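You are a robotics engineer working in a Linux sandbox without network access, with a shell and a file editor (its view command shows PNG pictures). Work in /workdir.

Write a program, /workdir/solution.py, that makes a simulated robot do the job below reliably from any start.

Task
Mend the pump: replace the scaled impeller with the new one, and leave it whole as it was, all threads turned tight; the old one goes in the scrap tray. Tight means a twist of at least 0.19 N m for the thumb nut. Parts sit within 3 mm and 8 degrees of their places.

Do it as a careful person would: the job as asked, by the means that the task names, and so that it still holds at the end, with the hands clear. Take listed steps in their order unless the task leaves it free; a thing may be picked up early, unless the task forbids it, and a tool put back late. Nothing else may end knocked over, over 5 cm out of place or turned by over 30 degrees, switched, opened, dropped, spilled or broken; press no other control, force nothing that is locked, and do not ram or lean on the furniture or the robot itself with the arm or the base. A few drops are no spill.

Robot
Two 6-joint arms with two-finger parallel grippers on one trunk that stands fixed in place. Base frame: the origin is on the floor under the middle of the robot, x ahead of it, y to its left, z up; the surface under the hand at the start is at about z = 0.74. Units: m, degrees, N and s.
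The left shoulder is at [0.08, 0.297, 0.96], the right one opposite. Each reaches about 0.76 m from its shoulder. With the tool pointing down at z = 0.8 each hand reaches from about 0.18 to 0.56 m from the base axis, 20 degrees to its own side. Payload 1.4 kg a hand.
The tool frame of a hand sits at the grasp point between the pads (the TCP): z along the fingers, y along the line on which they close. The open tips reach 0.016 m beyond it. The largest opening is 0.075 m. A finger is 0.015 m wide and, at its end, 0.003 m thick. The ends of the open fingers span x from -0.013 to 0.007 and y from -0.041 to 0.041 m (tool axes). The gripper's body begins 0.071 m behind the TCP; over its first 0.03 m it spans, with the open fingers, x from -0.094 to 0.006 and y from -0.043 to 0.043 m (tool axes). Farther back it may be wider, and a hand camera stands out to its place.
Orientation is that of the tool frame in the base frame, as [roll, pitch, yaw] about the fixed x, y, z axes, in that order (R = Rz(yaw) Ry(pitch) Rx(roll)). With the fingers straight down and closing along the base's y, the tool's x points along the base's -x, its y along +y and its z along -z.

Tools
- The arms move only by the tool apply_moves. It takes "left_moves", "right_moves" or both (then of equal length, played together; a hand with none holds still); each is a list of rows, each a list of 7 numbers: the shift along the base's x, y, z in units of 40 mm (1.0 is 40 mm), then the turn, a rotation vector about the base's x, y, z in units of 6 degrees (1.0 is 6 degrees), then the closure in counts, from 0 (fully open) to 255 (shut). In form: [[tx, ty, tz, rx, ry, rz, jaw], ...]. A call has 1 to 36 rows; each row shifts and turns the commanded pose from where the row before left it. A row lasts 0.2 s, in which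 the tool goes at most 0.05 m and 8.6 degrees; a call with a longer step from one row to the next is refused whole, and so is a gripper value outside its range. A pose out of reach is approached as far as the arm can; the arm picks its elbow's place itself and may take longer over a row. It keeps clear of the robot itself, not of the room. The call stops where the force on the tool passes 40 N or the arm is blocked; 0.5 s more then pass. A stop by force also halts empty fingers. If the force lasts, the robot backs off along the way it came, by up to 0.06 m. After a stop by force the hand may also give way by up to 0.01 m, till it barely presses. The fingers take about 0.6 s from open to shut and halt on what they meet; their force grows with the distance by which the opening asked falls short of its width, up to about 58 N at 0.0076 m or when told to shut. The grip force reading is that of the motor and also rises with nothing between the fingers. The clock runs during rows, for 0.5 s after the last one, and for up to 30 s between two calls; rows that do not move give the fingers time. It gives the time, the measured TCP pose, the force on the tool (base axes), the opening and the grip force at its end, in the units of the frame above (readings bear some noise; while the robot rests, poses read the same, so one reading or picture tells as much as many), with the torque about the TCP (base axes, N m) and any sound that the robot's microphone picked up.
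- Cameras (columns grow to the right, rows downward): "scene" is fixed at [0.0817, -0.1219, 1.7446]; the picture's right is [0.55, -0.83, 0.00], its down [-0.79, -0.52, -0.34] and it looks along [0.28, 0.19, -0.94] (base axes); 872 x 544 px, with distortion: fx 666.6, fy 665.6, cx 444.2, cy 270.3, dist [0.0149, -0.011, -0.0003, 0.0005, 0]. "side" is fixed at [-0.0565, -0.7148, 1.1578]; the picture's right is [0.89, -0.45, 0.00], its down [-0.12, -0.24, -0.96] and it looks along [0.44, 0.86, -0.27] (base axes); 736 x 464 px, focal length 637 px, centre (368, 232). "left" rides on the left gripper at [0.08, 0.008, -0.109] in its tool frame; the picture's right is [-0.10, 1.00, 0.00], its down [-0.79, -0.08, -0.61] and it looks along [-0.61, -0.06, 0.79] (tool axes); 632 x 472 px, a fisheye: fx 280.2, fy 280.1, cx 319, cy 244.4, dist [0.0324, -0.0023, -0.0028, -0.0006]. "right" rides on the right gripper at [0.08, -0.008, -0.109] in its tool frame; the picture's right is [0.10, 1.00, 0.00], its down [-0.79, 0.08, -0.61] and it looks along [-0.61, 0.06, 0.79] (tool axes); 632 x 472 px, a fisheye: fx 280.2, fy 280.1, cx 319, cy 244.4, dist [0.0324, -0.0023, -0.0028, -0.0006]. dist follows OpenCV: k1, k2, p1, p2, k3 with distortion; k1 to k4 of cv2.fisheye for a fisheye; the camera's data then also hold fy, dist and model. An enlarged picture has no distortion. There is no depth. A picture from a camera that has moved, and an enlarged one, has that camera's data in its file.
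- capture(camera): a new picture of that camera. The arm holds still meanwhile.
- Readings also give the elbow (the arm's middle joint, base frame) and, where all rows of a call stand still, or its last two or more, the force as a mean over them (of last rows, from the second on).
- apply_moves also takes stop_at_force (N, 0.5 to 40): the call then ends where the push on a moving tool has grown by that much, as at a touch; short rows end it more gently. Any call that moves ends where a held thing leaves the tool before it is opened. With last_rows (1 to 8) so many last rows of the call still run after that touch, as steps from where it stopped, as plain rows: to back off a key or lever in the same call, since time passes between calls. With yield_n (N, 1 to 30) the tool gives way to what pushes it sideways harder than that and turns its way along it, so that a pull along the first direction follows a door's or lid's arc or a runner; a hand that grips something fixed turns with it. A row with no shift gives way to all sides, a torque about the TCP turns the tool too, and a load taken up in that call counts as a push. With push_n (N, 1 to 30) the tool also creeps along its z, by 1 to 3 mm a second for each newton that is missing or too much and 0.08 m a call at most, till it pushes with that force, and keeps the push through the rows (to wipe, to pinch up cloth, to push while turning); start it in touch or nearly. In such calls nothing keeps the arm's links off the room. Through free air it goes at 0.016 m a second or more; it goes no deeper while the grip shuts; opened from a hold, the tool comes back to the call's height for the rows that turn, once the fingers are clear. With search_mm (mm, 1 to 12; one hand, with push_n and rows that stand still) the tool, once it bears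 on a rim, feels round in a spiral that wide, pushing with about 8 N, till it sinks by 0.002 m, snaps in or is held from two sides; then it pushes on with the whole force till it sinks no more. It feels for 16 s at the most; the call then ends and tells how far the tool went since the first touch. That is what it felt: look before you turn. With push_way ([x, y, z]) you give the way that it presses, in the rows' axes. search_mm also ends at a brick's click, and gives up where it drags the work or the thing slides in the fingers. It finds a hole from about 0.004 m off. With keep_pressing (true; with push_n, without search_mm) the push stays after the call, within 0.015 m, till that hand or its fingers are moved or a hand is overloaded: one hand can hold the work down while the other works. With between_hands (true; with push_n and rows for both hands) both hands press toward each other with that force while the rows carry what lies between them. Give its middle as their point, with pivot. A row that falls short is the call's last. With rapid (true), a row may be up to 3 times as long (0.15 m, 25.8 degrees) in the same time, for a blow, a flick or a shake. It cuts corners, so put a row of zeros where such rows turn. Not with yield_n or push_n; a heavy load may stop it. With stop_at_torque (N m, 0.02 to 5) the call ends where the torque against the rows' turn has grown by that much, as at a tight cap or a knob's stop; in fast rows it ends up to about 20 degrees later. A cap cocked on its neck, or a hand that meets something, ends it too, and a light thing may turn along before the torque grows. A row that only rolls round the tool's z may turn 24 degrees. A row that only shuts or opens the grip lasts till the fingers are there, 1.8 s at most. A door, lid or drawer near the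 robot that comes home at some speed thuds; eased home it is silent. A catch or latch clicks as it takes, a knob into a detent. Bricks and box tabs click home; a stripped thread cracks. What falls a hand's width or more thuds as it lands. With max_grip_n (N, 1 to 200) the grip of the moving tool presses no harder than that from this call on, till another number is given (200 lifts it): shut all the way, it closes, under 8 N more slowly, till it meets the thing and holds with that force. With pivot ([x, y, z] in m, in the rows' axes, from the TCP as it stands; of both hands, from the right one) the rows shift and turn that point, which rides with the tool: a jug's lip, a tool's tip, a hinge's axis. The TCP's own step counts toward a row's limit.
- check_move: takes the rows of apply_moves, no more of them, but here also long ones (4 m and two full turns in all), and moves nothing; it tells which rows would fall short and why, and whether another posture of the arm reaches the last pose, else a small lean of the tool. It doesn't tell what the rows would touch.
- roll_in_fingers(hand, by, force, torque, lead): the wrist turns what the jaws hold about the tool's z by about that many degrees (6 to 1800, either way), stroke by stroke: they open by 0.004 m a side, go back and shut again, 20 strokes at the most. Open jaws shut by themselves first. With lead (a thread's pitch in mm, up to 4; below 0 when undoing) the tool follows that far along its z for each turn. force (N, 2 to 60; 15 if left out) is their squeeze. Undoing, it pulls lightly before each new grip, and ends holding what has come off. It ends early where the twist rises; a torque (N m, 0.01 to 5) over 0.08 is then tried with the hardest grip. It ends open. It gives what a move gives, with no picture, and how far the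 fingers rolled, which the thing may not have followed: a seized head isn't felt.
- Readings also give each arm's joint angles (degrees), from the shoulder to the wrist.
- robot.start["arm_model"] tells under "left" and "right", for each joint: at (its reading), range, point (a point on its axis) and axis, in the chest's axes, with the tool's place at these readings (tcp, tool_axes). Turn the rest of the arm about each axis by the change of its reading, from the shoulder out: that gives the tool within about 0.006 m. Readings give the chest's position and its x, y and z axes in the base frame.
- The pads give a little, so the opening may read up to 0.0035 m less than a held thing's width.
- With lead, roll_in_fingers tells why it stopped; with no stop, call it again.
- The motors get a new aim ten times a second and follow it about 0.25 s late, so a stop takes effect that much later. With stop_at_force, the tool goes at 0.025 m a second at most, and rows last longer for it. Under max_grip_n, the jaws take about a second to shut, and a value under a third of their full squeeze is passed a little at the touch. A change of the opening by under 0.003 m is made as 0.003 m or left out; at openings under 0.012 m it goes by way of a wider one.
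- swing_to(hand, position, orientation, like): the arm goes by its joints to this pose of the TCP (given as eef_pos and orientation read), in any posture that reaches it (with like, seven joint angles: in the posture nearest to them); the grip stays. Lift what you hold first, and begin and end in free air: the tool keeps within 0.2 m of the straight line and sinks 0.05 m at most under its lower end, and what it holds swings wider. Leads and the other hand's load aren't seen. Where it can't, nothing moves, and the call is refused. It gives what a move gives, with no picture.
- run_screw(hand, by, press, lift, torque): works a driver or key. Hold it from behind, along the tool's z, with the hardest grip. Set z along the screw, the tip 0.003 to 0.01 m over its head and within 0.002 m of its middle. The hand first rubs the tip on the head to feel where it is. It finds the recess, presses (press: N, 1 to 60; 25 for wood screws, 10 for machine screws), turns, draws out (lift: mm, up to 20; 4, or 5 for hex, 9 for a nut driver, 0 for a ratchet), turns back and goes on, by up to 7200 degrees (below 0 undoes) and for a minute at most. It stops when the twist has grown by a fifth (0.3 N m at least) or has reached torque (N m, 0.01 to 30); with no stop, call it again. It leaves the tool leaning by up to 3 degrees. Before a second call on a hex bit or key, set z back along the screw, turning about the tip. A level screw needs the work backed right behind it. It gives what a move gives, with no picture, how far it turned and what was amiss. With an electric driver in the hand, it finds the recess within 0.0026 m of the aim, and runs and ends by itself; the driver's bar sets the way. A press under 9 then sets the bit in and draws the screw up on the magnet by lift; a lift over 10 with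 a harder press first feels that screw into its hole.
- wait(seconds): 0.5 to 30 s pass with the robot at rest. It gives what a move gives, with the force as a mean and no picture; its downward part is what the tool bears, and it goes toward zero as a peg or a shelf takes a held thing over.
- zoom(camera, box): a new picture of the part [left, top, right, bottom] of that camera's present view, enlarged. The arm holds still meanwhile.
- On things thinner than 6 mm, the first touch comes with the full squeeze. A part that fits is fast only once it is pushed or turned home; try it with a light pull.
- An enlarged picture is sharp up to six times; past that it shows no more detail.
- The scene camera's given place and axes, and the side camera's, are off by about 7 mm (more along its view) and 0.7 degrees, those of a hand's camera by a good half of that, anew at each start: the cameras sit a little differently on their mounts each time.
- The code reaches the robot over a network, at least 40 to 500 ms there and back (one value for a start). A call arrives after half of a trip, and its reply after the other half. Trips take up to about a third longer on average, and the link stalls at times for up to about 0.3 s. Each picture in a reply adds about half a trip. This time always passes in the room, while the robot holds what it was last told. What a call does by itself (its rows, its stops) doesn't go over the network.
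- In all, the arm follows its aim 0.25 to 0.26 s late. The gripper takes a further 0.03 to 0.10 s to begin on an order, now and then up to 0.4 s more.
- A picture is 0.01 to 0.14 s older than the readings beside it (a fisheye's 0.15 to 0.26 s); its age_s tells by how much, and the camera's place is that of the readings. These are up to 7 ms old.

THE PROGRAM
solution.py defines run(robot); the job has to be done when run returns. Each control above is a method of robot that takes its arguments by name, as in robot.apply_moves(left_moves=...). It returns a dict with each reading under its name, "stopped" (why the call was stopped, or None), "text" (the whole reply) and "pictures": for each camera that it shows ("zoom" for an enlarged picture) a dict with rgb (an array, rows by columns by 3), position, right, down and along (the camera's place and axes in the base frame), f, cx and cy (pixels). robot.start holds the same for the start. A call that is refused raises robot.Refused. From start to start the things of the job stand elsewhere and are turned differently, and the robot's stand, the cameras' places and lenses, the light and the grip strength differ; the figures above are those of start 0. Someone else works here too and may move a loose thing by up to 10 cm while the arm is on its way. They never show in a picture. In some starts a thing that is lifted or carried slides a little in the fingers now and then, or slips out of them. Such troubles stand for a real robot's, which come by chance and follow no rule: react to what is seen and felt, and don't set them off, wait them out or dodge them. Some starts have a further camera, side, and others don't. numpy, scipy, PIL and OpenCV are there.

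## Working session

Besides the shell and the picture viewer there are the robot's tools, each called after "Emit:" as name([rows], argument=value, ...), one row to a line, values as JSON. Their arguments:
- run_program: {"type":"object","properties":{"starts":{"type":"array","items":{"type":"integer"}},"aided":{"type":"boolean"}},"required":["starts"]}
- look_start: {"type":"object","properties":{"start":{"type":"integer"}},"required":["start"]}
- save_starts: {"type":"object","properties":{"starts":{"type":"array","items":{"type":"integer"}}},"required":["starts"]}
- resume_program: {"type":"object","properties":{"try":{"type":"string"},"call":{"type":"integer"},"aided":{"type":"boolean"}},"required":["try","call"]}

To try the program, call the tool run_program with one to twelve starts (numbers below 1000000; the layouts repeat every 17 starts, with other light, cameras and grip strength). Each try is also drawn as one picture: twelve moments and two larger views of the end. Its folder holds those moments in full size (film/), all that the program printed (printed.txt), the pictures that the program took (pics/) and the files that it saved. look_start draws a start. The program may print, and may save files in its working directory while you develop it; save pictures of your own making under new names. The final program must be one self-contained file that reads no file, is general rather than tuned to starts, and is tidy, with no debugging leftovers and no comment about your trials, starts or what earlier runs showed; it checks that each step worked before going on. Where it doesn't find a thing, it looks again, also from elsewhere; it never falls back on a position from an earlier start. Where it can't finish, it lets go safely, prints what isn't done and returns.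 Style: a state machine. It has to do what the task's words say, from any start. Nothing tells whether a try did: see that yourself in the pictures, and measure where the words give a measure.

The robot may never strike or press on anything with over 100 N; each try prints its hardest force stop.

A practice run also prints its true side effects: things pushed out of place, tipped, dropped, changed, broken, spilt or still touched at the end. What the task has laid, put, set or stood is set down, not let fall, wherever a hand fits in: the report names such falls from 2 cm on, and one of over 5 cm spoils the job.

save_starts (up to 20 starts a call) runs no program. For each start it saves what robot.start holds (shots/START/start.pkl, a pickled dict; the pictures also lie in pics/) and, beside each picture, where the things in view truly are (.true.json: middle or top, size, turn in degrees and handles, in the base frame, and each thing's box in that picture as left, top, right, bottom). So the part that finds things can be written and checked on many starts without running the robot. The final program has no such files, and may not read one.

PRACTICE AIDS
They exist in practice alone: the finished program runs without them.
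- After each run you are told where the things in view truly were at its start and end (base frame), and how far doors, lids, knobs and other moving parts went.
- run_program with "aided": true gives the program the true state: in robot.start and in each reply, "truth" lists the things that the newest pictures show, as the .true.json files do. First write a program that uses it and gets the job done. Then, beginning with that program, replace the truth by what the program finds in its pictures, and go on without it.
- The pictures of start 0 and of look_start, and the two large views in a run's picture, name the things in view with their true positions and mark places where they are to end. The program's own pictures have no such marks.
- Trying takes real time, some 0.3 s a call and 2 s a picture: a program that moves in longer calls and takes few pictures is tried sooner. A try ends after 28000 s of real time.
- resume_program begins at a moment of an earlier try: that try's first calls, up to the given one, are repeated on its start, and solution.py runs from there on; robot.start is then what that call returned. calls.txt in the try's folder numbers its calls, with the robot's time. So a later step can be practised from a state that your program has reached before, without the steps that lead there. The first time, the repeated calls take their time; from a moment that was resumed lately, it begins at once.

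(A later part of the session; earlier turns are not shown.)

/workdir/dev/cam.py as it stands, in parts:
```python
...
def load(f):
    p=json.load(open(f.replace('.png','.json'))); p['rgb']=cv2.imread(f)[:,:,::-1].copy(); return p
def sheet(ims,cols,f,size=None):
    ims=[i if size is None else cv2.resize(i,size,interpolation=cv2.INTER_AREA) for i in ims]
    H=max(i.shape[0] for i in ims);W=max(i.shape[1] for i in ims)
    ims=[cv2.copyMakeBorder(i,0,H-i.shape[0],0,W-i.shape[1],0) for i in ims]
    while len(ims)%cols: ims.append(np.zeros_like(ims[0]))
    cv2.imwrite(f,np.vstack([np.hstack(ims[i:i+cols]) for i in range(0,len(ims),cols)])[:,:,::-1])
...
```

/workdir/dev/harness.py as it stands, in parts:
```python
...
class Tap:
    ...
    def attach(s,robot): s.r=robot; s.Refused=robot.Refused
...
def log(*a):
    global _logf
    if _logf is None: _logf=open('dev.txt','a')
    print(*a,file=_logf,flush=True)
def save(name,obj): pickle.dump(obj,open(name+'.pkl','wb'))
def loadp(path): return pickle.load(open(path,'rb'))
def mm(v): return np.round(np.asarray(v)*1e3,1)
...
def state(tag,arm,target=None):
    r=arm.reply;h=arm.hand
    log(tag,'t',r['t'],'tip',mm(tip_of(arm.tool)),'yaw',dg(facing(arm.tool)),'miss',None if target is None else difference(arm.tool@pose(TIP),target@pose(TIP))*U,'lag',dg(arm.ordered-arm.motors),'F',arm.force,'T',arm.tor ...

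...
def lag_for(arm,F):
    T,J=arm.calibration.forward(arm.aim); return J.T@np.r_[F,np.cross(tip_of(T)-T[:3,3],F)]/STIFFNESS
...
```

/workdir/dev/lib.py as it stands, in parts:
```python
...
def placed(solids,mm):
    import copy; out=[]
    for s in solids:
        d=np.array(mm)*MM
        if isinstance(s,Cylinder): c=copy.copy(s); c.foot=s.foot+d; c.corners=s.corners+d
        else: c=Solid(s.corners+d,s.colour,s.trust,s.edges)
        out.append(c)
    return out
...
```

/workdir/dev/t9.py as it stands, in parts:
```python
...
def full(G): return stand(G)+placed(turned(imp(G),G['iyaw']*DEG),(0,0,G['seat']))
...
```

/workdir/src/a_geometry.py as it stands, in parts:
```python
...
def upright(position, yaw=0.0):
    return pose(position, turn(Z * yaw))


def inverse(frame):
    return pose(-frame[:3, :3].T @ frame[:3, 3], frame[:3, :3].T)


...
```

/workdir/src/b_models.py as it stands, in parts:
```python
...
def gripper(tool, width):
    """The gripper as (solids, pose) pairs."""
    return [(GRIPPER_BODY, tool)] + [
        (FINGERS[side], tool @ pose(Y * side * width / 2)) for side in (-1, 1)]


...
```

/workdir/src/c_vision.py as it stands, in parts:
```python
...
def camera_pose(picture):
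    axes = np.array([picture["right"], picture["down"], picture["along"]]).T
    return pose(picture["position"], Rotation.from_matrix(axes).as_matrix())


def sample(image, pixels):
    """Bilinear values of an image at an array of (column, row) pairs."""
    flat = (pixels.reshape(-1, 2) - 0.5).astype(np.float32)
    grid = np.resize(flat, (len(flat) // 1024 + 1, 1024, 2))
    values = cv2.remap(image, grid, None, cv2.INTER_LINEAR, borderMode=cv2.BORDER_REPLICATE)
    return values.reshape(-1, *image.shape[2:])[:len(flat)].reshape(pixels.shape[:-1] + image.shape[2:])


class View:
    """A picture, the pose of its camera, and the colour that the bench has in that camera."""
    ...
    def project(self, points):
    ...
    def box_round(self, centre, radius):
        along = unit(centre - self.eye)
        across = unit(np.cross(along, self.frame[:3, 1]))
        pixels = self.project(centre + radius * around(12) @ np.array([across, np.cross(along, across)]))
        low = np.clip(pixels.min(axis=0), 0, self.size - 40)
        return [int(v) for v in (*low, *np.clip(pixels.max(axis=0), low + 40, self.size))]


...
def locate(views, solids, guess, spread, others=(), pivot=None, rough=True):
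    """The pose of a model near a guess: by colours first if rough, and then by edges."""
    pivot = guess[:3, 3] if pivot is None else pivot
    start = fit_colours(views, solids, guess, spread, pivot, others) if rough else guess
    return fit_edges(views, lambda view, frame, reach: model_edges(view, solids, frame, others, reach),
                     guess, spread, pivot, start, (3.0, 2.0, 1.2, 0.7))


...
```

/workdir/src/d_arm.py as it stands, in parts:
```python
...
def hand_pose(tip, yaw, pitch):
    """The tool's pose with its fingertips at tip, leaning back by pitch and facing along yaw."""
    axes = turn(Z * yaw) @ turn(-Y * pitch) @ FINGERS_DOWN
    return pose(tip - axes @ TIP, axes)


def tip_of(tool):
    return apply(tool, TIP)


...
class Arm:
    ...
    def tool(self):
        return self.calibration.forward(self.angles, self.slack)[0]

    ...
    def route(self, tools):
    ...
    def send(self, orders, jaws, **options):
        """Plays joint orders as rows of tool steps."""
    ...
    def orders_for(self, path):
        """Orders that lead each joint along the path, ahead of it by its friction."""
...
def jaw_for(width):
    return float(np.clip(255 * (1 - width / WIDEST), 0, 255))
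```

View /tmp/s.png

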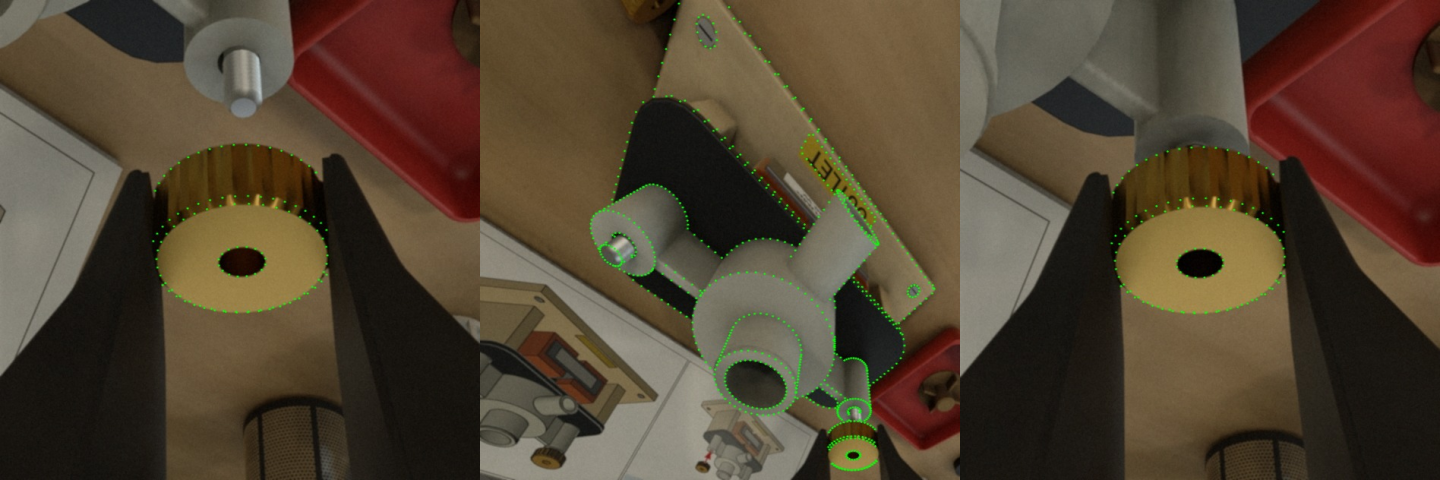

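```bash
cd /workdir/runs; cat 011_start0/solution.py; head -c 5000 011_start0/dev.txt; echo; cat 010_start0/solution.py | sed -n 5,60p; cut -c1-230 010_start0/dev.txt | head -40
```

```text
import sys; sys.path.insert(0,'/workdir/dev')
from harness import *
def run(real):
    robot,A,B,c=loadp('/workdir/runs/009_start0/ck1.pkl'); robot.attach(real)
    try:
        a=A['left']; b=A['right']
        def azi(p): return np.arctan2(c[1]+p[1]-.3,.4+p[0])
        def hp(p,pitch=15,yaw=0): p=np.array(p)*MM; return hand_pose(p,azi(p)+yaw*DEG,pitch*DEG)
        views=[]
        def snap(name,arm,p,rad):
            v=hand_zoom(robot,arm,np.array(p)*MM,rad*MM,B[arm.hand]); shot(name,v.picture['rgb']); views.append((name,v,arm.tool,arm.width))
        T=a.tool; a.move(shifted(T,Z*.02)); state('up',a)
        snap('n1',a,tip_of(a.tool)/MM,35); snap('n2',b,(0,54,130),30)
        b.move(hand_pose(np.array([-.16,-.18,.12]),50*DEG,60*DEG))
        def park(x,y):
            a.move(hp((x,y,150))); a.move(hp((x,y,20))); state('over',a)
            for z in (12,8,5,2,-1):
                a.move(hp((x,y,z)),free=z>9); state(f'z{z}',a)
            a.set_jaw(40*MM); a.move(hp((x,y,60))); snap(f'p{y}',a,(x,y,8),40); a.move(hp((x,y,160)))
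        park(-130,120)
        a.move(hp((0,-54,160)),36*MM)
        W1=STAND+placed(HOUSING,(0,0,DECK))+placed(NUT,(0,-54,DECK+POST))
        sight(robot,a,B['left'],W1)
        def at(yaw,z): return hp((0,-54,z),15,yaw)
        def arc(y0,y1,z0,z1,step):
            n=int(np.ceil(abs(y1-y0)/step)); return [at(y0+(y1-y0)*k/n,z0+(z1-z0)*k/n) for k in range(1,n+1)]
        a.move(at(85,140)); sight(robot,a,B['left'],W1)
        a.move(at(85,121)); z=121
        for k in range(20):
            o=[a.ordered]+a.orders_for(a.route(arc(85,-85,z,z,20))); o+=[o[-1]]*2
            a.send(o,[jaw_for(36*MM)]*(len(o)-1)+[255],rapid=True); state('shut',a,at(-85,z)); z0=tip_of(a.tool)[2]
            o=a.orders_for(a.route(arc(-85,85,z,z+.5,17)+[at(85,z+6)])); z+=.47
            a.send(o,[255]*len(o),rapid=True); state('turn',a,at(85,z))
            if tip_of(a.tool)[2]-z0>.0035: break
        a.move(shifted(a.tool,Z*.02)); snap('n3',a,tip_of(a.tool)/MM,35)
        park(-130,70)
        log('calls',robot.calls); save('ck1',(robot,A,B,c)); save('views',views)
    finally: save('calls',robot.log)
up t 244.8 tip [ -2.5  54.2 142.7] yaw 49.26 miss None lag [-0.13 -0.91 -1.38  1.05  0.25  0.11] F [ 0.3  0.5 -4.1] T [-0.06 -0.04 -0.02] w 24.7 g 57.6 
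over t 251.6 tip [-128.3  119.7   19.9] yaw -17.71 miss None lag [-0.63  0.28  0.27  0.03 -0.55 -0.65] F [-0.3 -1.2  2.2] T [0.03 0.05 0.04] w 24.7 g 57.9 
z12 t 252.5 tip [-129.6  120.2   11.2] yaw -17.84 miss None lag [-0.58  0.07  0.33 -0.02 -0.55 -0.52] F [-0.9  0.1  3.7] T [0.08 0.05 0.03] w 24.7 g 58.1 
z8 t 253.4 tip [-129.6  120.1    7.3] yaw -17.92 miss None lag [-0.54 -0.19  0.51 -0.38 -0.52 -0.46] F [-3.  -1.2  2.9] T [0.06 0.03 0.07] w 24.7 g 58.3 
z5 t 254.3 tip [-129.   119.9    4.7] yaw -17.83 miss None lag [-0.6  -0.08  0.47 -0.25 -0.54 -0.53] F [-0.2 -0.4  2. ] T [0.03 0.03 0.06] w 24.7 g 58.3 
z2 t 255.2 tip [-128.8  119.8    2.8] yaw -17.88 miss None lag [-0.52  0.17  0.53 -0.5  -0.53 -0.5 ] F [-1.4 -0.8  4.1] T [0.03 0.1  0.06] w 24.7 g 57.8 
z-1 t 256.1 tip [-128.8  119.8    2.4] yaw -17.94 miss None lag [-0.51  0.78  0.63 -1.21 -0.52 -0.44] F [-1.6 -1.1  7.5] T [0.06 0.17 0.04] w 24.7 g 57.9 
sight left [ 0.86  2.9   0.2   0.3  -0.17  0.3 ] 0.85 573
sight left [-1.19 -0.36 -0.75 -0.14 -0.04 -0.2 ] 0.83 495
shut t 273.1 tip [  0.4 -55.4 122.7] yaw -118.32 miss [ 0.36 -1.39  1.72 -0.21  0.24 -0.39] lag [-0.47 -0.01  0.26  0.04 -0.3  -0.4 ] F [-5.85  2.57 -0.4 ] T [ 0.16 -0.04  0.05] w 24.7 g 58.2 
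turn t 276.1 tip [ -0.6 -53.4 124.2] yaw 52.34 miss [-0.63  0.59  2.69  0.21  0.22  0.26] lag [ 0.08 -1.21 -1.12  1.04  0.34 -0.08] F [-8.3  8.5 -8.8] T [-0.27 -0.35 -0.09] w 24.7 g 58.3 
shut t 279.6 tip [  0.2 -54.4 123.9] yaw -118.13 miss [ 0.22 -0.39  2.39 -0.4  -0.04 -0.2 ] lag [-0.38  0.65 -0.75  0.76 -0.31 -0.5 ] F [-8.71  4.39 -0.38] T [-0.04 -0.2   0.05] w 24.5 g 58.1 
turn t 282.5 tip [ -1.2 -54.3 125.1] yaw 52.54 miss [-1.22 -0.28  3.14  0.16  0.7   0.46] lag [ 0.11 -1.73 -0.11  0.13  0.66 -0.28] F [-8.9  7.8 -6. ] T [-0.32 -0.27 -0.04] w 24.2 g 58.0 
shut t 286.0 tip [  0.4 -54.6 124.6] yaw -118.1 miss [ 0.42 -0.59  2.68 -0.27  0.31 -0.18] lag [-0.34  0.1   0.27 -0.08 -0.21 -0.49] F [-7.94  4.23 -0.5 ] T [-0.07 -0.27  0.05] w 24.5 g 58.1 
turn t 288.9 tip [ -0.9 -53.4 126.1] yaw 52.29 miss [-0.93  0.63  3.72  0.09 -0.1   0.21] lag [-0.02 -0.67 -1.83  1.54  0.25 -0.08] F [-9.7  9.8 -6.6] T [-0.19 -0.13 -0.05] w 24.5 g 57.9 
shut t 292.4 tip [  0.2 -54.8 124.5] yaw -118.18 miss [ 0.18 -0.84  2.06 -0.28  0.12 -0.26] lag [-0.43  0.31 -0.23  0.37 -0.31 -0.5 ] F [-8.    4.42 -0.78] T [-0.04 -0.3   0.05] w 24.7 g 57.5 
turn t 295.6 tip [  0.1 -54.1 126.6] yaw 52.25 miss [ 0.06 -0.08  3.69  0.17  0.    0.17] lag [-0.02 -1.2  -0.91  1.03  0.25 -0.04] F [ 6.7 -4.3  0.4] T [-0.37 -0.21 -0.06] w 24.7 g 58.1 
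shut t 299.1 tip [  0.1 -55.4 124.9] yaw -118.15 miss [ 0.14 -1.41  2.05 -0.34  0.1  -0.23] lag [-0.55  0.3  -0.22  0.44 -0.27 -0.57] F [-6.81  3.19 -0.42] T [0.2  0.07 0.09] w 24.2 g 58.1 
turn t 302.0 tip [ -0.2 -52.4 126.1] yaw 52.05 miss [-0.23  1.61  2.78  0.49 -0.4  -0.03] lag [-0.07 -0.64 -2.11  1.85 -0.25  0.12] F [-11.   10.   -7.3] T [-0.1  -0.05 -0.03] w 24.2 g 57.6 
shut t 305.3 tip [  0.4 -54.9 125.6] yaw -118.23 miss [ 0.38 -0.89  2.24 -0.45  0.07 -0.31] lag [-0.38  0.43 -0.4   0.54 -0.2  -0.39] F [-8.53  4.33 -0.25] T [ 0.02 -0.13  0.03] w 24.5 g 58.1 
turn t 308.2 tip [ -1.  -53.1 126.9] yaw 52.13 miss [-0.95  0.94  3.1   0.19  0.15  0.06] lag [ 0.06 -0.94 -1.5   1.27  0.31  0.13] F [-12.    8.7  -5.1] T [-0.25 -0.09 -0.05] w 24.5 g 58.4 
shut t 311.7 tip [  0.  -54.9 125.2] yaw -118.03 miss [ 0.02 -0.95  1.35 -0.49  0.06 -0.11] lag [-0.39  0.55 -0.82  0.92 -0.18 -0.62] F [-4.93  1.72 -0.21] T [ 0.07 -0.1   0.08] w 24.7 g 58.1 
turn t 314.7 tip [ -1.  -52.9 126.7] yaw 52.23 miss [-0.98  1.13  2.39  0.19  0.03  0.16] lag [ 0.02 -0.79 -1.94  1.62  0.24  0.02] F [-9.7  9.4 -6.8] T [-0.14 -0.02 -0.07] w 24.7 g 57.6 
shut t 318.2 tip [ -0.  -55.5 127.9] yaw -117.95 miss [-0.02 -1.46  3.64 -0.36  0.16 -0.02] lag [-0.47  0.33  0.1   0.12 -0.23 -0.78] F [-7.61  3.49 -0.74] T [ 0.16 -0.02  0.09] w 24.2 g 58.2 
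turn t 321.1 tip [ -0.7 -53.1 128.9] yaw 52.03 miss [-0.66  0.93  4.12  0.02 -0.17 -0.05] lag [ 0.1  -0.5  -2.04  1.75  0.27  0.25] F [-8.9  8.2 -6.5] T [0.   0.05 0.01] w 24.2 g 57.6 
shut t 324.6 tip [  0.4 -54.8 128.3] yaw -117.92 miss [ 0.41 -0.81  3.55 -0.47 -0.1  -0.  ] lag [-0.4   0.69 -0.56  0.68 -0.28 -0.73] F [-8.34  4.94 -0.76] T [ 0.02 -0.06  0.04] w 24.5 g 58.3 
turn t 327.5 tip [ -1.3 -53.5 130. ] yaw 52.3 miss [-1.29  0.5   4.8   0.18 -0.49  0.22] lag [-0.18 -0.25 -2.34  1.84 -0.06 -0.25] F [-2.3  3.9 -5.4] T [-0.17 -0.08 -0.08] w 24.5 g 57.8 
shut t 331.1 tip [ -0.1 -55.2 127.4] yaw -118.13 miss [-0.07 -1.21  2.13 -0.39  0.   -0.2 ] lag [-0.55  0.53 -0.6   0.71 -0.29 -0.6 ] F [-8.14  4.08 -0.72] T [-0.02 -0.28  0.07] w 24.7 g 58.2 
turn t 334.0 tip [  0.  -52.5 129.1] yaw 52.28 miss [ 0.03  1.54  3.42  0.41 -0.67  0.21] lag [-0.1  -0.37 -2.44  2.11 -0.35 -0.15] F [-2.4  3.1 -5.2] T [ 0.13  0.28 -0.09] w 24.7 g 5
    try:
        a=A['left']; az=np.arctan2(c[1]+.054-.3,.4)
        def at(yaw,z=.121): return hand_pose(np.array([0,.054,z]),az+yaw*DEG,15*DEG)
        def look():
            r=robot.zoom(camera='right',box=View(robot.start['pictures']['right'],A['right'].tool@A['right'].mount).box_round(np.array([0,.054,.125]),.03))
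            return [t['yaw'] for t in r.get('truth',[]) if t['name']=='thumb nut'][0]
        a.move(at(30)); a.set_jaw(0)
        for y in list(range(28,0,-2))+list(range(-4,-40,-5)):
            a.follow([at(y),at(y),at(y)],free=False)
            log(y,'yaw',dg(facing(a.tool)-az),'lag',dg(a.ordered-a.motors),'T',a.torque,'nut',look(),[l for l in a.reply['text'].split('\n') if 'ound' in l or 'hear' in l])
        log(a.reply['text'])
    finally: save('calls',robot.log)
28 yaw 28.64 lag [ 0.25 -0.77  0.36 -0.48 -0.77 -1.19] T [0.13 0.09 0.18] nut -91.0 []
26 yaw 27.12 lag [ 0.24 -0.86  0.5  -0.68 -0.92 -1.66] T [-0.24  0.07  0.25] nut -93.0 []
24 yaw 25.26 lag [-0.21 -0.63  0.17 -0.39 -0.91 -1.78] T [0.08 0.07 0.28] nut -95.0 []
22 yaw 23.29 lag [-0.18 -0.7   0.26 -0.49 -0.9  -1.79] T [ 0.01 -0.01  0.26] nut -97.0 []
20 yaw 21.8 lag [-0.19 -0.8   0.38 -0.63 -1.02 -2.31] T [-0.04  0.02  0.32] nut -98.0 []
18 yaw 19.85 lag [-0.21 -0.83  0.43 -0.65 -0.98 -2.37] T [0.05 0.02 0.36] nut -100.0 []
16 yaw 18.14 lag [-0.17 -0.88  0.48 -0.72 -1.06 -2.62] T [ 0.11 -0.01  0.38] nut -102.0 []
14 yaw 16.1 lag [-0.16 -0.74  0.2  -0.4  -1.08 -2.58] T [ 0.14 -0.03  0.43] nut -104.0 []
12 yaw 14.21 lag [-0.18 -0.81  0.27 -0.44 -1.06 -2.69] T [ 0.11 -0.08  0.51] nut -106.0 []
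10 yaw 12.49 lag [-0.13 -0.83  0.31 -0.5  -1.1  -2.94] T [ 0.19 -0.1   0.5 ] nut -107.0 []
8 yaw 10.75 lag [-0.14 -0.87  0.35 -0.53 -1.2  -3.2 ] T [ 0.18 -0.08  0.55] nut -109.0 []
6 yaw 8.81 lag [-0.17 -0.85  0.36 -0.54 -1.22 -3.26] T [ 0.22 -0.1   0.59] nut -111.0 []
4 yaw 7.25 lag [-0.15 -0.92  0.43 -0.6  -1.26 -3.7 ] T [ 0.21 -0.09  0.62] nut -112.0 []
2 yaw 5.25 lag [-0.25 -0.85  0.28 -0.4  -1.37 -3.67] T [ 0.24 -0.1   0.63] nut -114.0 []
-4 yaw -0.62 lag [-0.14 -0.61  0.03  0.11 -1.16 -3.82] T [ 0.25 -0.04  0.6 ] nut -115.0 []
-9 yaw -6.53 lag [-0.13 -0.58 -0.76  0.61 -0.94 -2.92] T [ 0.17 -0.21  0.49] nut -115.0 []
-14 yaw -12.43 lag [-0.12  0.83 -0.99  1.01 -0.63 -2.07] T [ 0.18 -0.17  0.35] nut -115.0 []
-19 yaw -17.61 lag [-0.22  0.71 -0.74  0.99 -0.56 -1.99] T [ 0.12 -0.08  0.33] nut -115.0 []
-24 yaw -21.3 lag [-0.23  0.73 -0.75  1.17 -0.76 -3.3 ] T [ 0.06 -0.19  0.5 ] nut -116.0 []
-29 yaw -25.47 lag [-0.15  0.68 -0.69  1.19 -0.7  -4.12] T [ 0.02 -0.12  0.73] nut -117.0 []
-34 yaw -30.05 lag [-0.18  0.77 -0.81  1.41 -0.7  -4.58] T [ 0.05 -0.01  0.74] nut -120.0 []
-39 yaw -35.91 lag [-0.22  0.73 -0.68  1.   -0.62 -3.74] T [ 0.02 -0.03  0.59] nut -120.0 []
t: 86.4
left_eef_pos: [0.4646, 0.14, 0.8828]
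left_orientation: [175.0, 19.5, 118.6]
left_force: [-3.5, -0.6, 0.6]
left_mean force: [-4.27, -0.34, -0.01]
left_wrist_torque: [0.02, -0.03, 0.59]
left_width: 0.0247
left_grasp_force: 57.7
left_joint angles: [21.9, 29.2, 0.0, 89.9, 42.6, 81.7, -37.3]
left_elbow: [0.198, 0.245, 1.1911]
right_eef_pos: [0.3133, -0.031, 0.8794]
right_orientation: [173.8, 62.0, -139.4]
right_force: [0.9, 1.4, -0.3]
right_mean force: [0.9, 0.59, -0.74]
right_wrist_torque: [-0.08, 0.0, -0.01]
right_width: 0.0749
right_grasp_force: 0.0
right_joint angles: [45.7, -0.9, 0.0, 154.8, -36.1, 88.3, 2.4]
```

```bash
cd /workdir; cat > solution.py <<'EOF'
import sys; sys.path.insert(0,'/workdir/dev')
from harness import *
def run(real):
    robot,A,B,c,H=loadp('/workdir/runs/019_start0/ck2.pkl'); robot.attach(real)
    try:
        a=A['left']; b=A['right']; CLOSED=STAND+placed(HOUSING,(0,0,DECK))
        def azi(p,sg=1): return np.arctan2(c[1]+p[1]-.3*sg,.4+p[0])
        def hp(p,pitch=15,yaw=0,sg=1): p=np.array(p)*MM; return hand_pose(p,azi(p,sg)+yaw*DEG,pitch*DEG)
        def at(yaw,z): return hp((0,54,z),15,yaw)
        def arc(y0,y1,z0,z1,step):
            n=int(np.ceil(abs(y1-y0)/step)); return [at(y0+(y1-y0)*k/n,z0+(z1-z0)*k/n) for k in range(1,n+1)]
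        def look():
            T=a.tool; v=View(robot.start['pictures']['left'],T@a.mount)
            r=robot.zoom(camera='left',box=v.box_round(np.array([0,.054,.125]),.03))
            v=View(r['pictures']['zoom'],T@a.mount,B['left'])
            f=locate([v],NUT,upright([0,.054,.120]),np.r_[1*MM,1*MM,2*MM,.5*DEG,.5*DEG,1*DEG],gripper(T,a.width)+[(CLOSED,np.eye(4))],rough=False)
            return [(t['yaw'],t['middle']) for t in r.get('truth',[]) if t['name']=='thumb nut' and t['middle'][2]>.8],mm(f.frame[:3,3]),round(f.score,2)
        z=tip_of(a.tool)[2]/MM; state('begin',a); log(look())
        # first turn keeps the grip
        P=a.tool@H; path=[upright([0,.054,.1223-k*.00005],-k*15.5*DEG)@inverse(H) for k in range(1,11)]
        o=[q+lag_for(a,-Z*3) for q in a.orders_for(a.route(path))]
        a.send(o,[255]*len(o),rapid=True); state('first',a); log(look())
        z-=.5
        for k in range(17):
            o=[a.ordered]+a.orders_for(a.route(arc(-85,85,z,z,20))); o+=[o[-1]]*2
            a.send(o,[jaw_for(36*MM)]*(len(o)-1)+[255],rapid=True,max_grip_n=35); state('shut',a,at(85,z))
            o=a.orders_for(a.route(arc(85,-85,z,z-.5,17))); z=max(z-.47,121)
            a.send(o,[255]*len(o),rapid=True); state('turn',a,at(-85,z)); log(look(),a.reply.get('heard'))
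            if k==9: log('calls',robot.calls); save('ck1',(robot,A,B,c,z))
        log('calls',robot.calls); save('ck2',(robot,A,B,c,H))
    finally: save('calls',robot.log)
EOF
```

```text
(no output)
```

Emit:
resume_program(try="019_start0", call=483, aided=true)

```text
start 0: the program crashed; ended at 657 s after 1 calls; force stops 0; side effects: pump nut0 is still touched; picture: runs/020_start0/film.png
truly, at the start (base frame, m): new impeller middle [0.281, -0.008, 0.752], turned 148.0 degrees; pump housing middle [0.446, 0.095, 0.851], turned -90.0 degrees; thumb nut middle [0.46, 0.149, 0.864], turned -90.0 degrees; thumb nut middle [0.46, 0.041, 0.864], turned -90.0 degrees; scaled impeller middle [0.46, 0.095, 0.839], turned -90.0 degrees; pump scrap top [0.46, 0.263, 0.744], turned -92.0 degrees; green plug middle [0.371, -0.249, 0.748], turned 0.0 degrees; blue plug middle [0.327, -0.234, 0.748], turned 0.0 degrees; white plug middle [0.283, -0.269, 0.748], turned 0.0 degrees; red plug middle [0.239, -0.224, 0.748], turned 0.0 degrees; yellow plug middle [0.195, -0.254, 0.748], turned 0.0 degrees; scrap tray middle [0.46, 0.263, 0.752], turned -92.0 degrees; bearing ring middle [0.495, 0.4, 0.746], turned 90.0 degrees; wiring chart middle [0.744, -0.45, 0.873], turned -90.0 degrees; strainer basket middle [0.575, 0.392, 0.767], turned -65.0 degrees; leaflet middle [0.672, 0.006, 0.873], turned -92.0 degrees
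truly, at the end (base frame, m): new impeller middle [0.46, 0.095, 0.839], turned -179.0 degrees; pump housing middle [0.446, 0.095, 0.851], turned -90.0 degrees; thumb nut middle [0.46, 0.149, 0.87], turned -8.0 degrees; thumb nut middle [0.419, -0.002, 0.753], turned 155.0 degrees; scaled impeller middle [0.453, 0.265, 0.756], turned -68.0 degrees; pump scrap top [0.46, 0.263, 0.744], turned -92.0 degrees; scrap tray middle [0.46, 0.263, 0.752], turned -92.0 degrees; blue plug middle [0.327, -0.234, 0.748], turned 0.0 degrees; red plug middle [0.239, -0.224, 0.748], turned 0.0 degrees; green plug middle [0.371, -0.249, 0.748], turned 0.0 degrees; white plug middle [0.283, -0.269, 0.748], turned 0.0 degrees; yellow plug middle [0.195, -0.254, 0.748], turned 0.0 degrees; leaflet middle [0.672, 0.006, 0.873], turned -92.0 degrees; bearing ring middle [0.495, 0.4, 0.746], turned 90.0 degrees; strainer basket middle [0.575, 0.392, 0.767], turned -65.0 degrees; filter cylinder middle [0.665, 0.395, 0.774], turned -90.0 degrees
Traceback (most recent call last):
  File "solution.py", line 18, in run
    z=tip_of(a.tool)[2]/MM; state('begin',a); log(look())
                                                  ~~~~^^
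  File "solution.py", line 17, in look
    return [(t['yaw'],t['middle']) for t in r.get('truth',[]) if t['name']=='thumb nut' and t['middle'][2]>.8],mm(f.frame[:3,3]),round(f.score,2)
                                                                                            ~^^^^^^^^^^
KeyError: 'middle'
```

```bash
cd /workdir/runs/020_start0; grep -v '^shut' dev.txt | sed -e 's/miss .*lag/lag/' | cut -c1-200; grep '^shut' dev.txt | head -3
```

```text
begin t 655.8 tip [ -1.9  52.3 127.3] yaw 49.0 lag [-0.35  1.59  2.8  -1.22 -0.93 -0.22] F [ 4.7 -2.8  7.3] T [ 0.11  0.16 -0.01] w 24.7 g 58.0 
```

```bash
cd /workdir; python -c "
import json;d=json.load(open('shots/0/pics/'+sorted(__import__('os').listdir('shots/0/pics'))[-1])) if False else None
import glob,json
f=glob.glob('shots/0/**/*scene*.true.json',recursive=True)[0]; d=json.load(open(f)); print(d['things'][2] if 'things' in d else d[2])"; sed -n 13,18p solution.py
```

```text
{'name': 'thumb nut', 'centre': [0.46, 0.149, 0.864], 'size': [0.026, 0.026, 0.016], 'yaw': -90.0, 'tilt': 0, 'foot_top_z': [0.856, 0.871], 'box': [429, 162, 447, 181]}
            T=a.tool; v=View(robot.start['pictures']['left'],T@a.mount)
            r=robot.zoom(camera='left',box=v.box_round(np.array([0,.054,.125]),.03))
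            v=View(r['pictures']['zoom'],T@a.mount,B['left'])
            f=locate([v],NUT,upright([0,.054,.120]),np.r_[1*MM,1*MM,2*MM,.5*DEG,.5*DEG,1*DEG],gripper(T,a.width)+[(CLOSED,np.eye(4))],rough=False)
            return [(t['yaw'],t['middle']) for t in r.get('truth',[]) if t['name']=='thumb nut' and t['middle'][2]>.8],mm(f.frame[:3,3]),round(f.score,2)
        z=tip_of(a.tool)[2]/MM; state('begin',a); log(look())
```

```bash
cd /workdir; sed -i "s/t\['middle'\]/t['centre']/g" solution.py; grep -c centre solution.py
```

```text
1
```

Emit:
resume_program(try="019_start0", call=483, aided=true)

```text
start 0: the program ran to its end; ended at 780 s after 54 calls; force stops 0; side effects: pump nut0 is still touched; picture: runs/021_start0/film.png
truly, at the start (base frame, m): new impeller middle [0.281, -0.008, 0.752], turned 148.0 degrees; pump housing middle [0.446, 0.095, 0.851], turned -90.0 degrees; thumb nut middle [0.46, 0.149, 0.864], turned -90.0 degrees; thumb nut middle [0.46, 0.041, 0.864], turned -90.0 degrees; scaled impeller middle [0.46, 0.095, 0.839], turned -90.0 degrees; pump scrap top [0.46, 0.263, 0.744], turned -92.0 degrees; green plug middle [0.371, -0.249, 0.748], turned 0.0 degrees; blue plug middle [0.327, -0.234, 0.748], turned 0.0 degrees; white plug middle [0.283, -0.269, 0.748], turned 0.0 degrees; red plug middle [0.239, -0.224, 0.748], turned 0.0 degrees; yellow plug middle [0.195, -0.254, 0.748], turned 0.0 degrees; scrap tray middle [0.46, 0.263, 0.752], turned -92.0 degrees; bearing ring middle [0.495, 0.4, 0.746], turned 90.0 degrees; wiring chart middle [0.744, -0.45, 0.873], turned -90.0 degrees; strainer basket middle [0.575, 0.392, 0.767], turned -65.0 degrees; leaflet middle [0.672, 0.006, 0.873], turned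 -92.0 degrees
truly, at the end (base frame, m): new impeller middle [0.46, 0.095, 0.839], turned -179.0 degrees; pump housing middle [0.446, 0.095, 0.851], turned -90.0 degrees; thumb nut middle [0.46, 0.149, 0.864], turned -18.0 degrees; thumb nut middle [0.419, -0.002, 0.753], turned 155.0 degrees; scaled impeller middle [0.453, 0.265, 0.756], turned -68.0 degrees; pump scrap top [0.46, 0.263, 0.744], turned -92.0 degrees; scrap tray middle [0.46, 0.263, 0.752], turned -92.0 degrees; blue plug middle [0.327, -0.234, 0.748], turned 0.0 degrees; red plug middle [0.239, -0.224, 0.748], turned 0.0 degrees; green plug middle [0.371, -0.249, 0.748], turned 0.0 degrees; white plug middle [0.283, -0.269, 0.748], turned 0.0 degrees; leaflet middle [0.672, 0.006, 0.873], turned -92.0 degrees; bearing ring middle [0.495, 0.4, 0.746], turned 90.0 degrees; strainer basket middle [0.575, 0.392, 0.767], turned -65.0 degrees; filter cylinder middle [0.665, 0.395, 0.774], turned -90.0 degrees; short spray arm middle [0.56, 0.477, 0.753], turned -1.0 degrees
```

```bash
cd /workdir/runs/021_start0; grep -v '^shut' dev.txt | sed -e 's/miss .*lag/lag/' | cut -c1-200; grep '^shut' dev.txt | head -3
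```

```text
begin t 655.8 tip [ -1.9  52.3 127.3] yaw 49.0 lag [-0.35  1.59  2.8  -1.22 -0.93 -0.22] F [ 4.7 -2.8  7.3] T [ 0.11  0.16 -0.01] w 24.7 g 58.0 
([(-8.0, [0.46, 0.149, 0.87])], array([ -0.1,  54.3, 122.1]), np.float64(0.91))
first t 659.8 tip [  0.3  56.3 126.2] yaw -105.63 lag [-0.12  1.02  2.53 -1.78 -0.47 -0.59] F [-0.8 -0.8  2.9] T [ 0.14 -0.06  0.14] w 25.0 g 58.0 
([(-162.0, [0.46, 0.149, 0.869])], array([ -0. ,  54.2, 121.7]), np.float64(0.92))
turn t 666.9 tip [ -0.5  54.3 125.2] yaw -105.92 lag [-0.12  0.07  2.04 -1.97 -0.38 -0.24] F [-9.4  1.2 -0.4] T [ 0.11 -0.33  0.11] w 24.7 g 33.6 
([(29.0, [0.46, 0.149, 0.869])], array([ -0.4,  54.3, 121.4]), np.float64(0.94)) None
turn t 673.8 tip [ -0.3  53.5 124.2] yaw -105.51 lag [-0.01 -0.    2.04 -1.77  0.06 -0.57] F [-1.  -0.3 -0.9] T [ 0.15 -0.13  0.11] w 25.0 g 32.5 
([(-142.0, [0.46, 0.149, 0.868])], array([  0. ,  54.1, 121.2]), np.float64(0.95)) None
turn t 680.7 tip [ -0.2  54.8 123.9] yaw -105.84 lag [ 0.18  0.11  1.9  -1.83  0.11 -0.02] F [-6.4  1.5  0.2] T [ 0.13 -0.3   0.1 ] w 25.0 g 32.4 
([(49.0, [0.46, 0.149, 0.868])], array([ -0. ,  54.7, 120.7]), np.float64(0.94)) None
turn t 688.0 tip [ -0.   54.9 123.6] yaw -105.79 lag [ 0.1   0.1   1.95 -1.84 -0.12 -0.16] F [-1.3 -0.5 -0.1] T [ 0.22 -0.3   0.12] w 24.7 g 33.1 
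([(-121.0, [0.46, 0.149, 0.867])], array([ -0.1,  54.2, 120.3]), np.float64(0.94)) None
turn t 694.9 tip [ -1.   53.1 123.2] yaw -105.67 lag [-0.06  0.15  1.88 -1.78  0.15 -0.46] F [-8.8  1.3 -3.2] T [ 0.1  -0.17  0.12] w 25.0 g 31.8 
([(68.0, [0.46, 0.149, 0.867])], array([ -0.5,  54.4, 119.9]), np.float64(0.95)) None
turn t 701.7 tip [ -0.6  54.5 123.3] yaw -105.68 lag [ 0.12  0.18  1.98 -1.95  0.12 -0.26] F [-11.8   3.5  -0.2] T [-0.03 -0.48  0.08] w 25.0 g 32.1 
([(-101.0, [0.46, 0.149, 0.866])], array([ -0.3,  54.4, 119.6]), np.float64(0.93)) None
turn t 708.9 tip [ -0.9  53.3 122.4] yaw -105.96 lag [ 0.   -0.02  2.18 -2.14  0.22 -0.1 ] F [-12.6   1.6  -0.3] T [ 0.   -0.59  0.11] w 24.5 g 33.2 
([(89.0, [0.46, 0.149, 0.866])], array([ -0.3,  54.8, 118.7]), np.float64(0.93)) None
turn t 716.0 tip [ -1.   53.1 122.5] yaw -105.87 lag [ 0.07  0.67  1.23 -1.22  0.46 -0.12] F [-4.2 -0.2 -0.3] T [ 0.09 -0.01  0.12] w 24.7 g 31.8 
([(-82.0, [0.46, 0.149, 0.866])], array([ -0.4,  54.7, 118.4]), np.float64(0.91)) None
turn t 722.9 tip [ -0.6  54.3 122.7] yaw -105.67 lag [ 0.2   0.71  1.32 -1.35  0.32 -0.2 ] F [-5.5  0.8  0.4] T [0.1  0.   0.12] w 25.0 g 31.8 
([(108.0, [0.46, 0.149, 0.865])], array([ -0.3,  54.8, 118.1]), np.float64(0.93)) None
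turn t 729.8 tip [ -0.8  53.4 121.4] yaw -106.05 lag [ 0.08  0.42  1.6  -1.59  0.34  0.08] F [-5.5 -0.2  0.1] T [ 0.19 -0.26  0.15] w 24.7 g 32.9 
([(-62.0, [0.46, 0.149, 0.865])], array([  0.6,  53.7, 120.7]), np.float64(0.39)) None
calls 516
turn t 736.9 tip [ -1.4  52.2 120.3] yaw -106.13 lag [ 0.06  0.15  1.84 -1.84  0.73  0.13] F [-10.    1.6  -1.4] T [-0.05 -0.42  0.1 ] w 24.7 g 32.2 
([(126.0, [0.46, 0.149, 0.864])], array([  0.2,  54. , 120. ]), np.float64(0.39)) None
turn t 744.3 tip [ -1.2  52.3 120.5] yaw -104.39 lag [ 0.33  0.49  1.44 -1.18  1.25 -1.42] F [-5.6 -1.1  0. ] T [ 0.05 -0.09  0.3 ] w 25.0 g 37.3 
([(-16.0, [0.46, 0.149, 0.864])], array([  0.3,  53.6, 120.5]), np.float64(0.38)) None
turn t 751.6 tip [ -1.4  52.3 121.2] yaw -104.46 lag [ 0.35  0.41  1.83 -1.68  1.31 -1.33] F [-12.    1.   -0.4] T [ 0.02 -0.32  0.39] w 25.0 g 33.5 
([(-16.0, [0.46, 0.149, 0.864])], array([  0.2,  53.7, 120.3]), np.float64(0.4)) None
turn t 758.4 tip [ -1.5  52.2 121.4] yaw -104.2 lag [ 0.18  0.54  1.73 -1.53  0.95 -1.77] F [-7.3  1.5  0. ] T [-0.04 -0.15  0.39] w 25.0 g 34.3 
([(-17.0, [0.46, 0.149, 0.864])], array([  0.1,  53.8, 120.7]), np.float64(0.44)) None
turn t 765.4 tip [ -1.8  52.2 120.6] yaw -104.27 lag [ 0.46  0.64  1.37 -1.27  1.6  -1.43] F [-6.9  0.3 -0.8] T [-0.1  -0.08  0.35] w 25.0 g 33.9 
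([(-17.0, [0.46, 0.149, 0.864])], array([  0. ,  53.9, 120.7]), np.float64(0.36)) None
turn t 772.5 tip [ -1.6  52.1 121.7] yaw -104.16 lag [ 0.34  0.94  1.17 -1.03  1.34 -1.66] F [-4.  -0.7  0.5] T [ 0.08 -0.19  0.4 ] w 25.0 g 33.1 
([(-18.0, [0.46, 0.149, 0.864])], array([  0.1,  53.8, 120.4]), np.float64(0.37)) None
turn t 779.6 tip [ -1.7  52.  121.4] yaw -104.37 lag [ 0.41  0.85  1.23 -1.13  1.56 -1.38] F [-7.4  1.6 -0.3] T [-0.05 -0.15  0.38] w 25.0 g 33.0 
([(-18.0, [0.46, 0.149, 0.864])], array([  0.1,  53.8, 120.4]), np.float64(0.35)) None
calls 537
shut t 664.1 tip [ -0.2  54.6 126.3] yaw 64.62 miss [-0.24  0.59 -0.53  0.8   0.32  0.3 ] lag [-0.16  0.62  1.32 -1.25 -0.57 -0.3 ] F [-5.5   3.44 -0.48] T [-0.09 -0.03 -0.01] w 24.5 g 32.6 
shut t 671.1 tip [ -0.   54.8 124.9] yaw 64.66 miss [-0.02  0.79 -1.44  0.57  0.21  0.34] lag [-0.04  0.76  0.9  -0.75 -0.41 -0.22] F [-3.29  2.32 -0.2 ] T [-0.03 -0.03 -0.03] w 24.7 g 32.3 
shut t 678.0 tip [ -0.2  53.7 125. ] yaw 64.58 miss [-0.23 -0.31 -0.8   0.67  0.28  0.26] lag [-0.23  0.62  1.27 -1.11 -0.47 -0.33] F [-3.24  2.58  0.16] T [-0.16  0.03 -0.04] w 25.0 g 32.4 
```

```bash
cd /workdir
python - <<'EOF'
import json,glob,pickle,numpy as np
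for s in range(17):
    f=glob.glob(f'shots/{s}/**/*scene*.true.json',recursive=True)[0]; d=json.load(open(f)); T=d['things'] if 'things' in d else d
    S=pickle.load(open(f'shots/{s}/start.pkl','rb'))
    tall=[(t['name'][:10],t['centre'][:2],t['size'][:2],t['yaw'],t['foot_top_z'][1]) for t in T if 'foot_top_z' in t and t['foot_top_z'][1]>.80 and 'nut' not in t['name'] and 'hous' not in t['name'] and 'impel' not in t['name'] and t['centre'][0]<.7]
    print(s,np.round(S['chest position'],3),np.round(S['left_eef_pos'],2),np.round(S['right_eef_pos'],2),tall)
EOF
python - <<'EOF'
import sys; sys.path.insert(0,'/workdir/dev')
from lib import *
ims=[]
for s in (1,3,5,8,14,13):
    S=pickle.load(open(f'/workdir/shots/{s}/start.pkl','rb')); p=S['pictures']['scene']; v=View(p,camera_pose(p))
    g=np.stack(np.meshgrid(np.arange(.6,-.6,-.002),np.arange(.85,.05,-.002)),-1); P=np.dstack([g[...,1],g[...,0],np.full(g.shape[:2],.74)])
    ims.append(sample(p['rgb'],v.project(P)))
sheet(ims,3,'/tmp/s.png')
EOF
```

```text
0 [-0.   -0.    0.96] [0.3  0.26 1.03] [ 0.4  -0.3   0.88] [('leaflet', [0.672, 0.006], [0.42, 0.193], -92.0, 1.005)]
1 [-0.   -0.    0.96] [0.31 0.3  1.02] [ 0.27 -0.19  1.03] [('filter cyl', [0.665, 0.195], [0.059, 0.059], -90.0, 0.807)]
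2 [0.   0.   0.96] [0.29 0.16 1.03] [ 0.3  -0.15  1.03] []
3 [-0.   -0.    0.96] [0.26 0.1  1.03] [ 0.3  -0.15  1.03] []
4 [ 0.   -0.    0.96] [0.25 0.12 1.03] [ 0.26 -0.46  1.02] []
5 [0.   0.   0.96] [0.3  0.14 1.03] [ 0.3  -0.15  1.03] []
6 [-0.   -0.    0.96] [0.25 0.11 1.03] [ 0.26 -0.46  1.02] []
7 [-0.    0.    0.96] [0.26 0.08 1.03] [ 0.3  -0.15  1.03] [('leaflet', [0.698, -0.112], [0.42, 0.193], -100.0, 1.005)]
8 [-0.   -0.    0.96] [0.32 0.24 1.03] [ 0.4  -0.3   0.88] [('leaflet', [0.663, -0.016], [0.42, 0.193], -87.0, 1.005)]
9 [-0.   -0.    0.96] [0.25 0.09 1.03] [ 0.29 -0.16  1.03] []
10 [-0.   -0.    0.96] [0.31 0.3  1.03] [ 0.27 -0.19  1.03] [('filter cyl', [0.665, 0.245], [0.059, 0.059], -90.0, 0.807)]
11 [ 0.   -0.    0.96] [0.25 0.1  1.03] [ 0.29 -0.17  1.03] []
12 [-0.   -0.    0.96] [0.26 0.1  1.03] [ 0.27 -0.19  1.03] []
13 [0.   0.   0.96] [0.26 0.08 1.03] [ 0.32 -0.23  1.03] [('leaflet', [0.657, -0.073], [0.42, 0.193], -83.0, 1.005)]
14 [-0.   -0.    0.96] [0.33 0.26 1.03] [ 0.4  -0.3   0.88] []
15 [ 0.   -0.    0.96] [0.26 0.08 1.03] [ 0.25 -0.1   1.03] []
16 [0.   0.   0.96] [0.31 0.14 1.03] [ 0.26 -0.1   1.03] []
```

View /tmp/s.png

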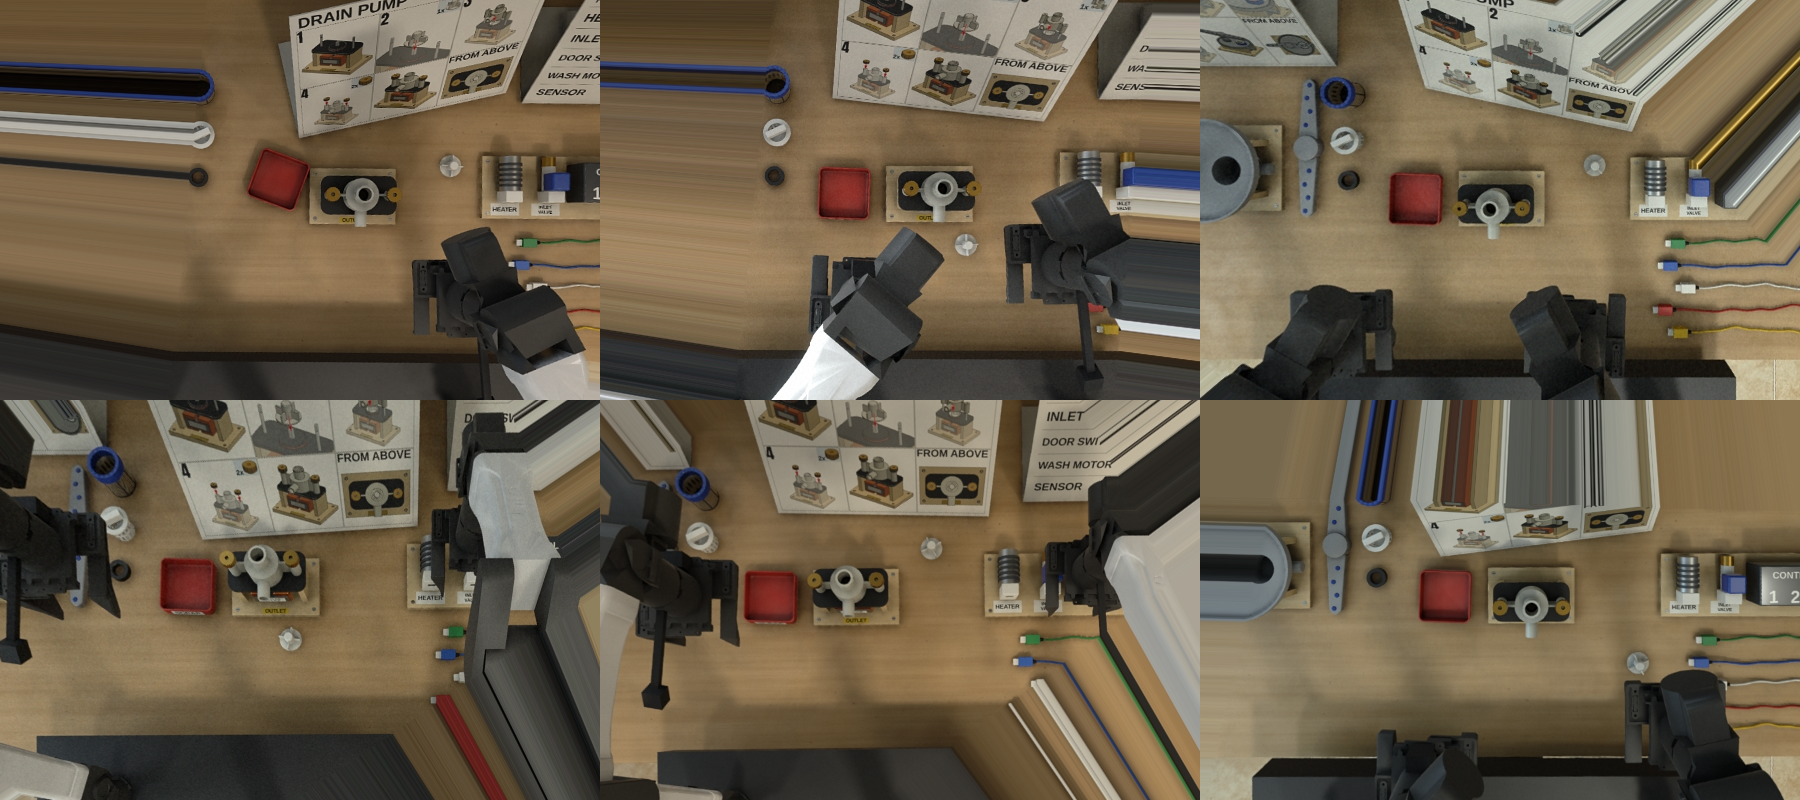

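```bash
cd /workdir
python - <<'EOF'
import sys; sys.path.insert(0,'/workdir/dev')
from harness import *
V=loadp('/workdir/runs/013_start0/views.pkl')
print([(x[0] if isinstance(x,tuple) else type(x)) for x in V])
ims=[cv2.resize(x[1].picture['rgb'],(450,450)) for x in V]
sheet(ims,4,'/tmp/s.png')
EOF
ls runs/013_start0/pics | head -30; ls runs/006_start2/pics | head; python -c "
from PIL import Image; import glob
for f in sorted(glob.glob('/workdir/runs/*/pics/*zoom*.png'))[:400:40]: print(f[-40:],Image.open(f).size)"
```

```text
['i0', 'i1', 'i2', 'i3', 't0', 't1', 'o0', 'q0', 'o1', 'q1', 'o2', 'q2', 'o3', 'q3', 'o4', 'q4', 'o5']
294_zoom.json
294_zoom.png
296_zoom.json
296_zoom.png
299_zoom.json
299_zoom.png
310_zoom.json
310_zoom.png
311_zoom.json
311_zoom.png
313_zoom.json
313_zoom.png
316_zoom.json
316_zoom.png
324_zoom.json
324_zoom.png
327_zoom.json
327_zoom.png
328_zoom.json
328_zoom.png
329_zoom.json
329_zoom.png
332_zoom.json
332_zoom.png
333_zoom.json
333_zoom.png
334_zoom.json
334_zoom.png
336_zoom.json
336_zoom.png
000_left.json
000_left.png
000_right.json
000_right.png
000_scene.json
000_scene.png
000_side.json
000_side.png
006_zoom.json
006_zoom.png
orkdir/runs/002_start0/pics/001_zoom.png (872, 545)
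orkdir/runs/005_start1/pics/013_zoom.png (632, 632)
orkdir/runs/005_start8/pics/008_zoom.png (632, 632)
orkdir/runs/006_start3/pics/026_zoom.png (632, 632)
orkdir/runs/007_start0/pics/020_zoom.png (632, 632)
orkdir/runs/010_start0/pics/081_zoom.png (632, 632)
orkdir/runs/013_start0/pics/294_zoom.png (632, 632)
orkdir/runs/018_start0/pics/473_zoom.png (632, 632)
```

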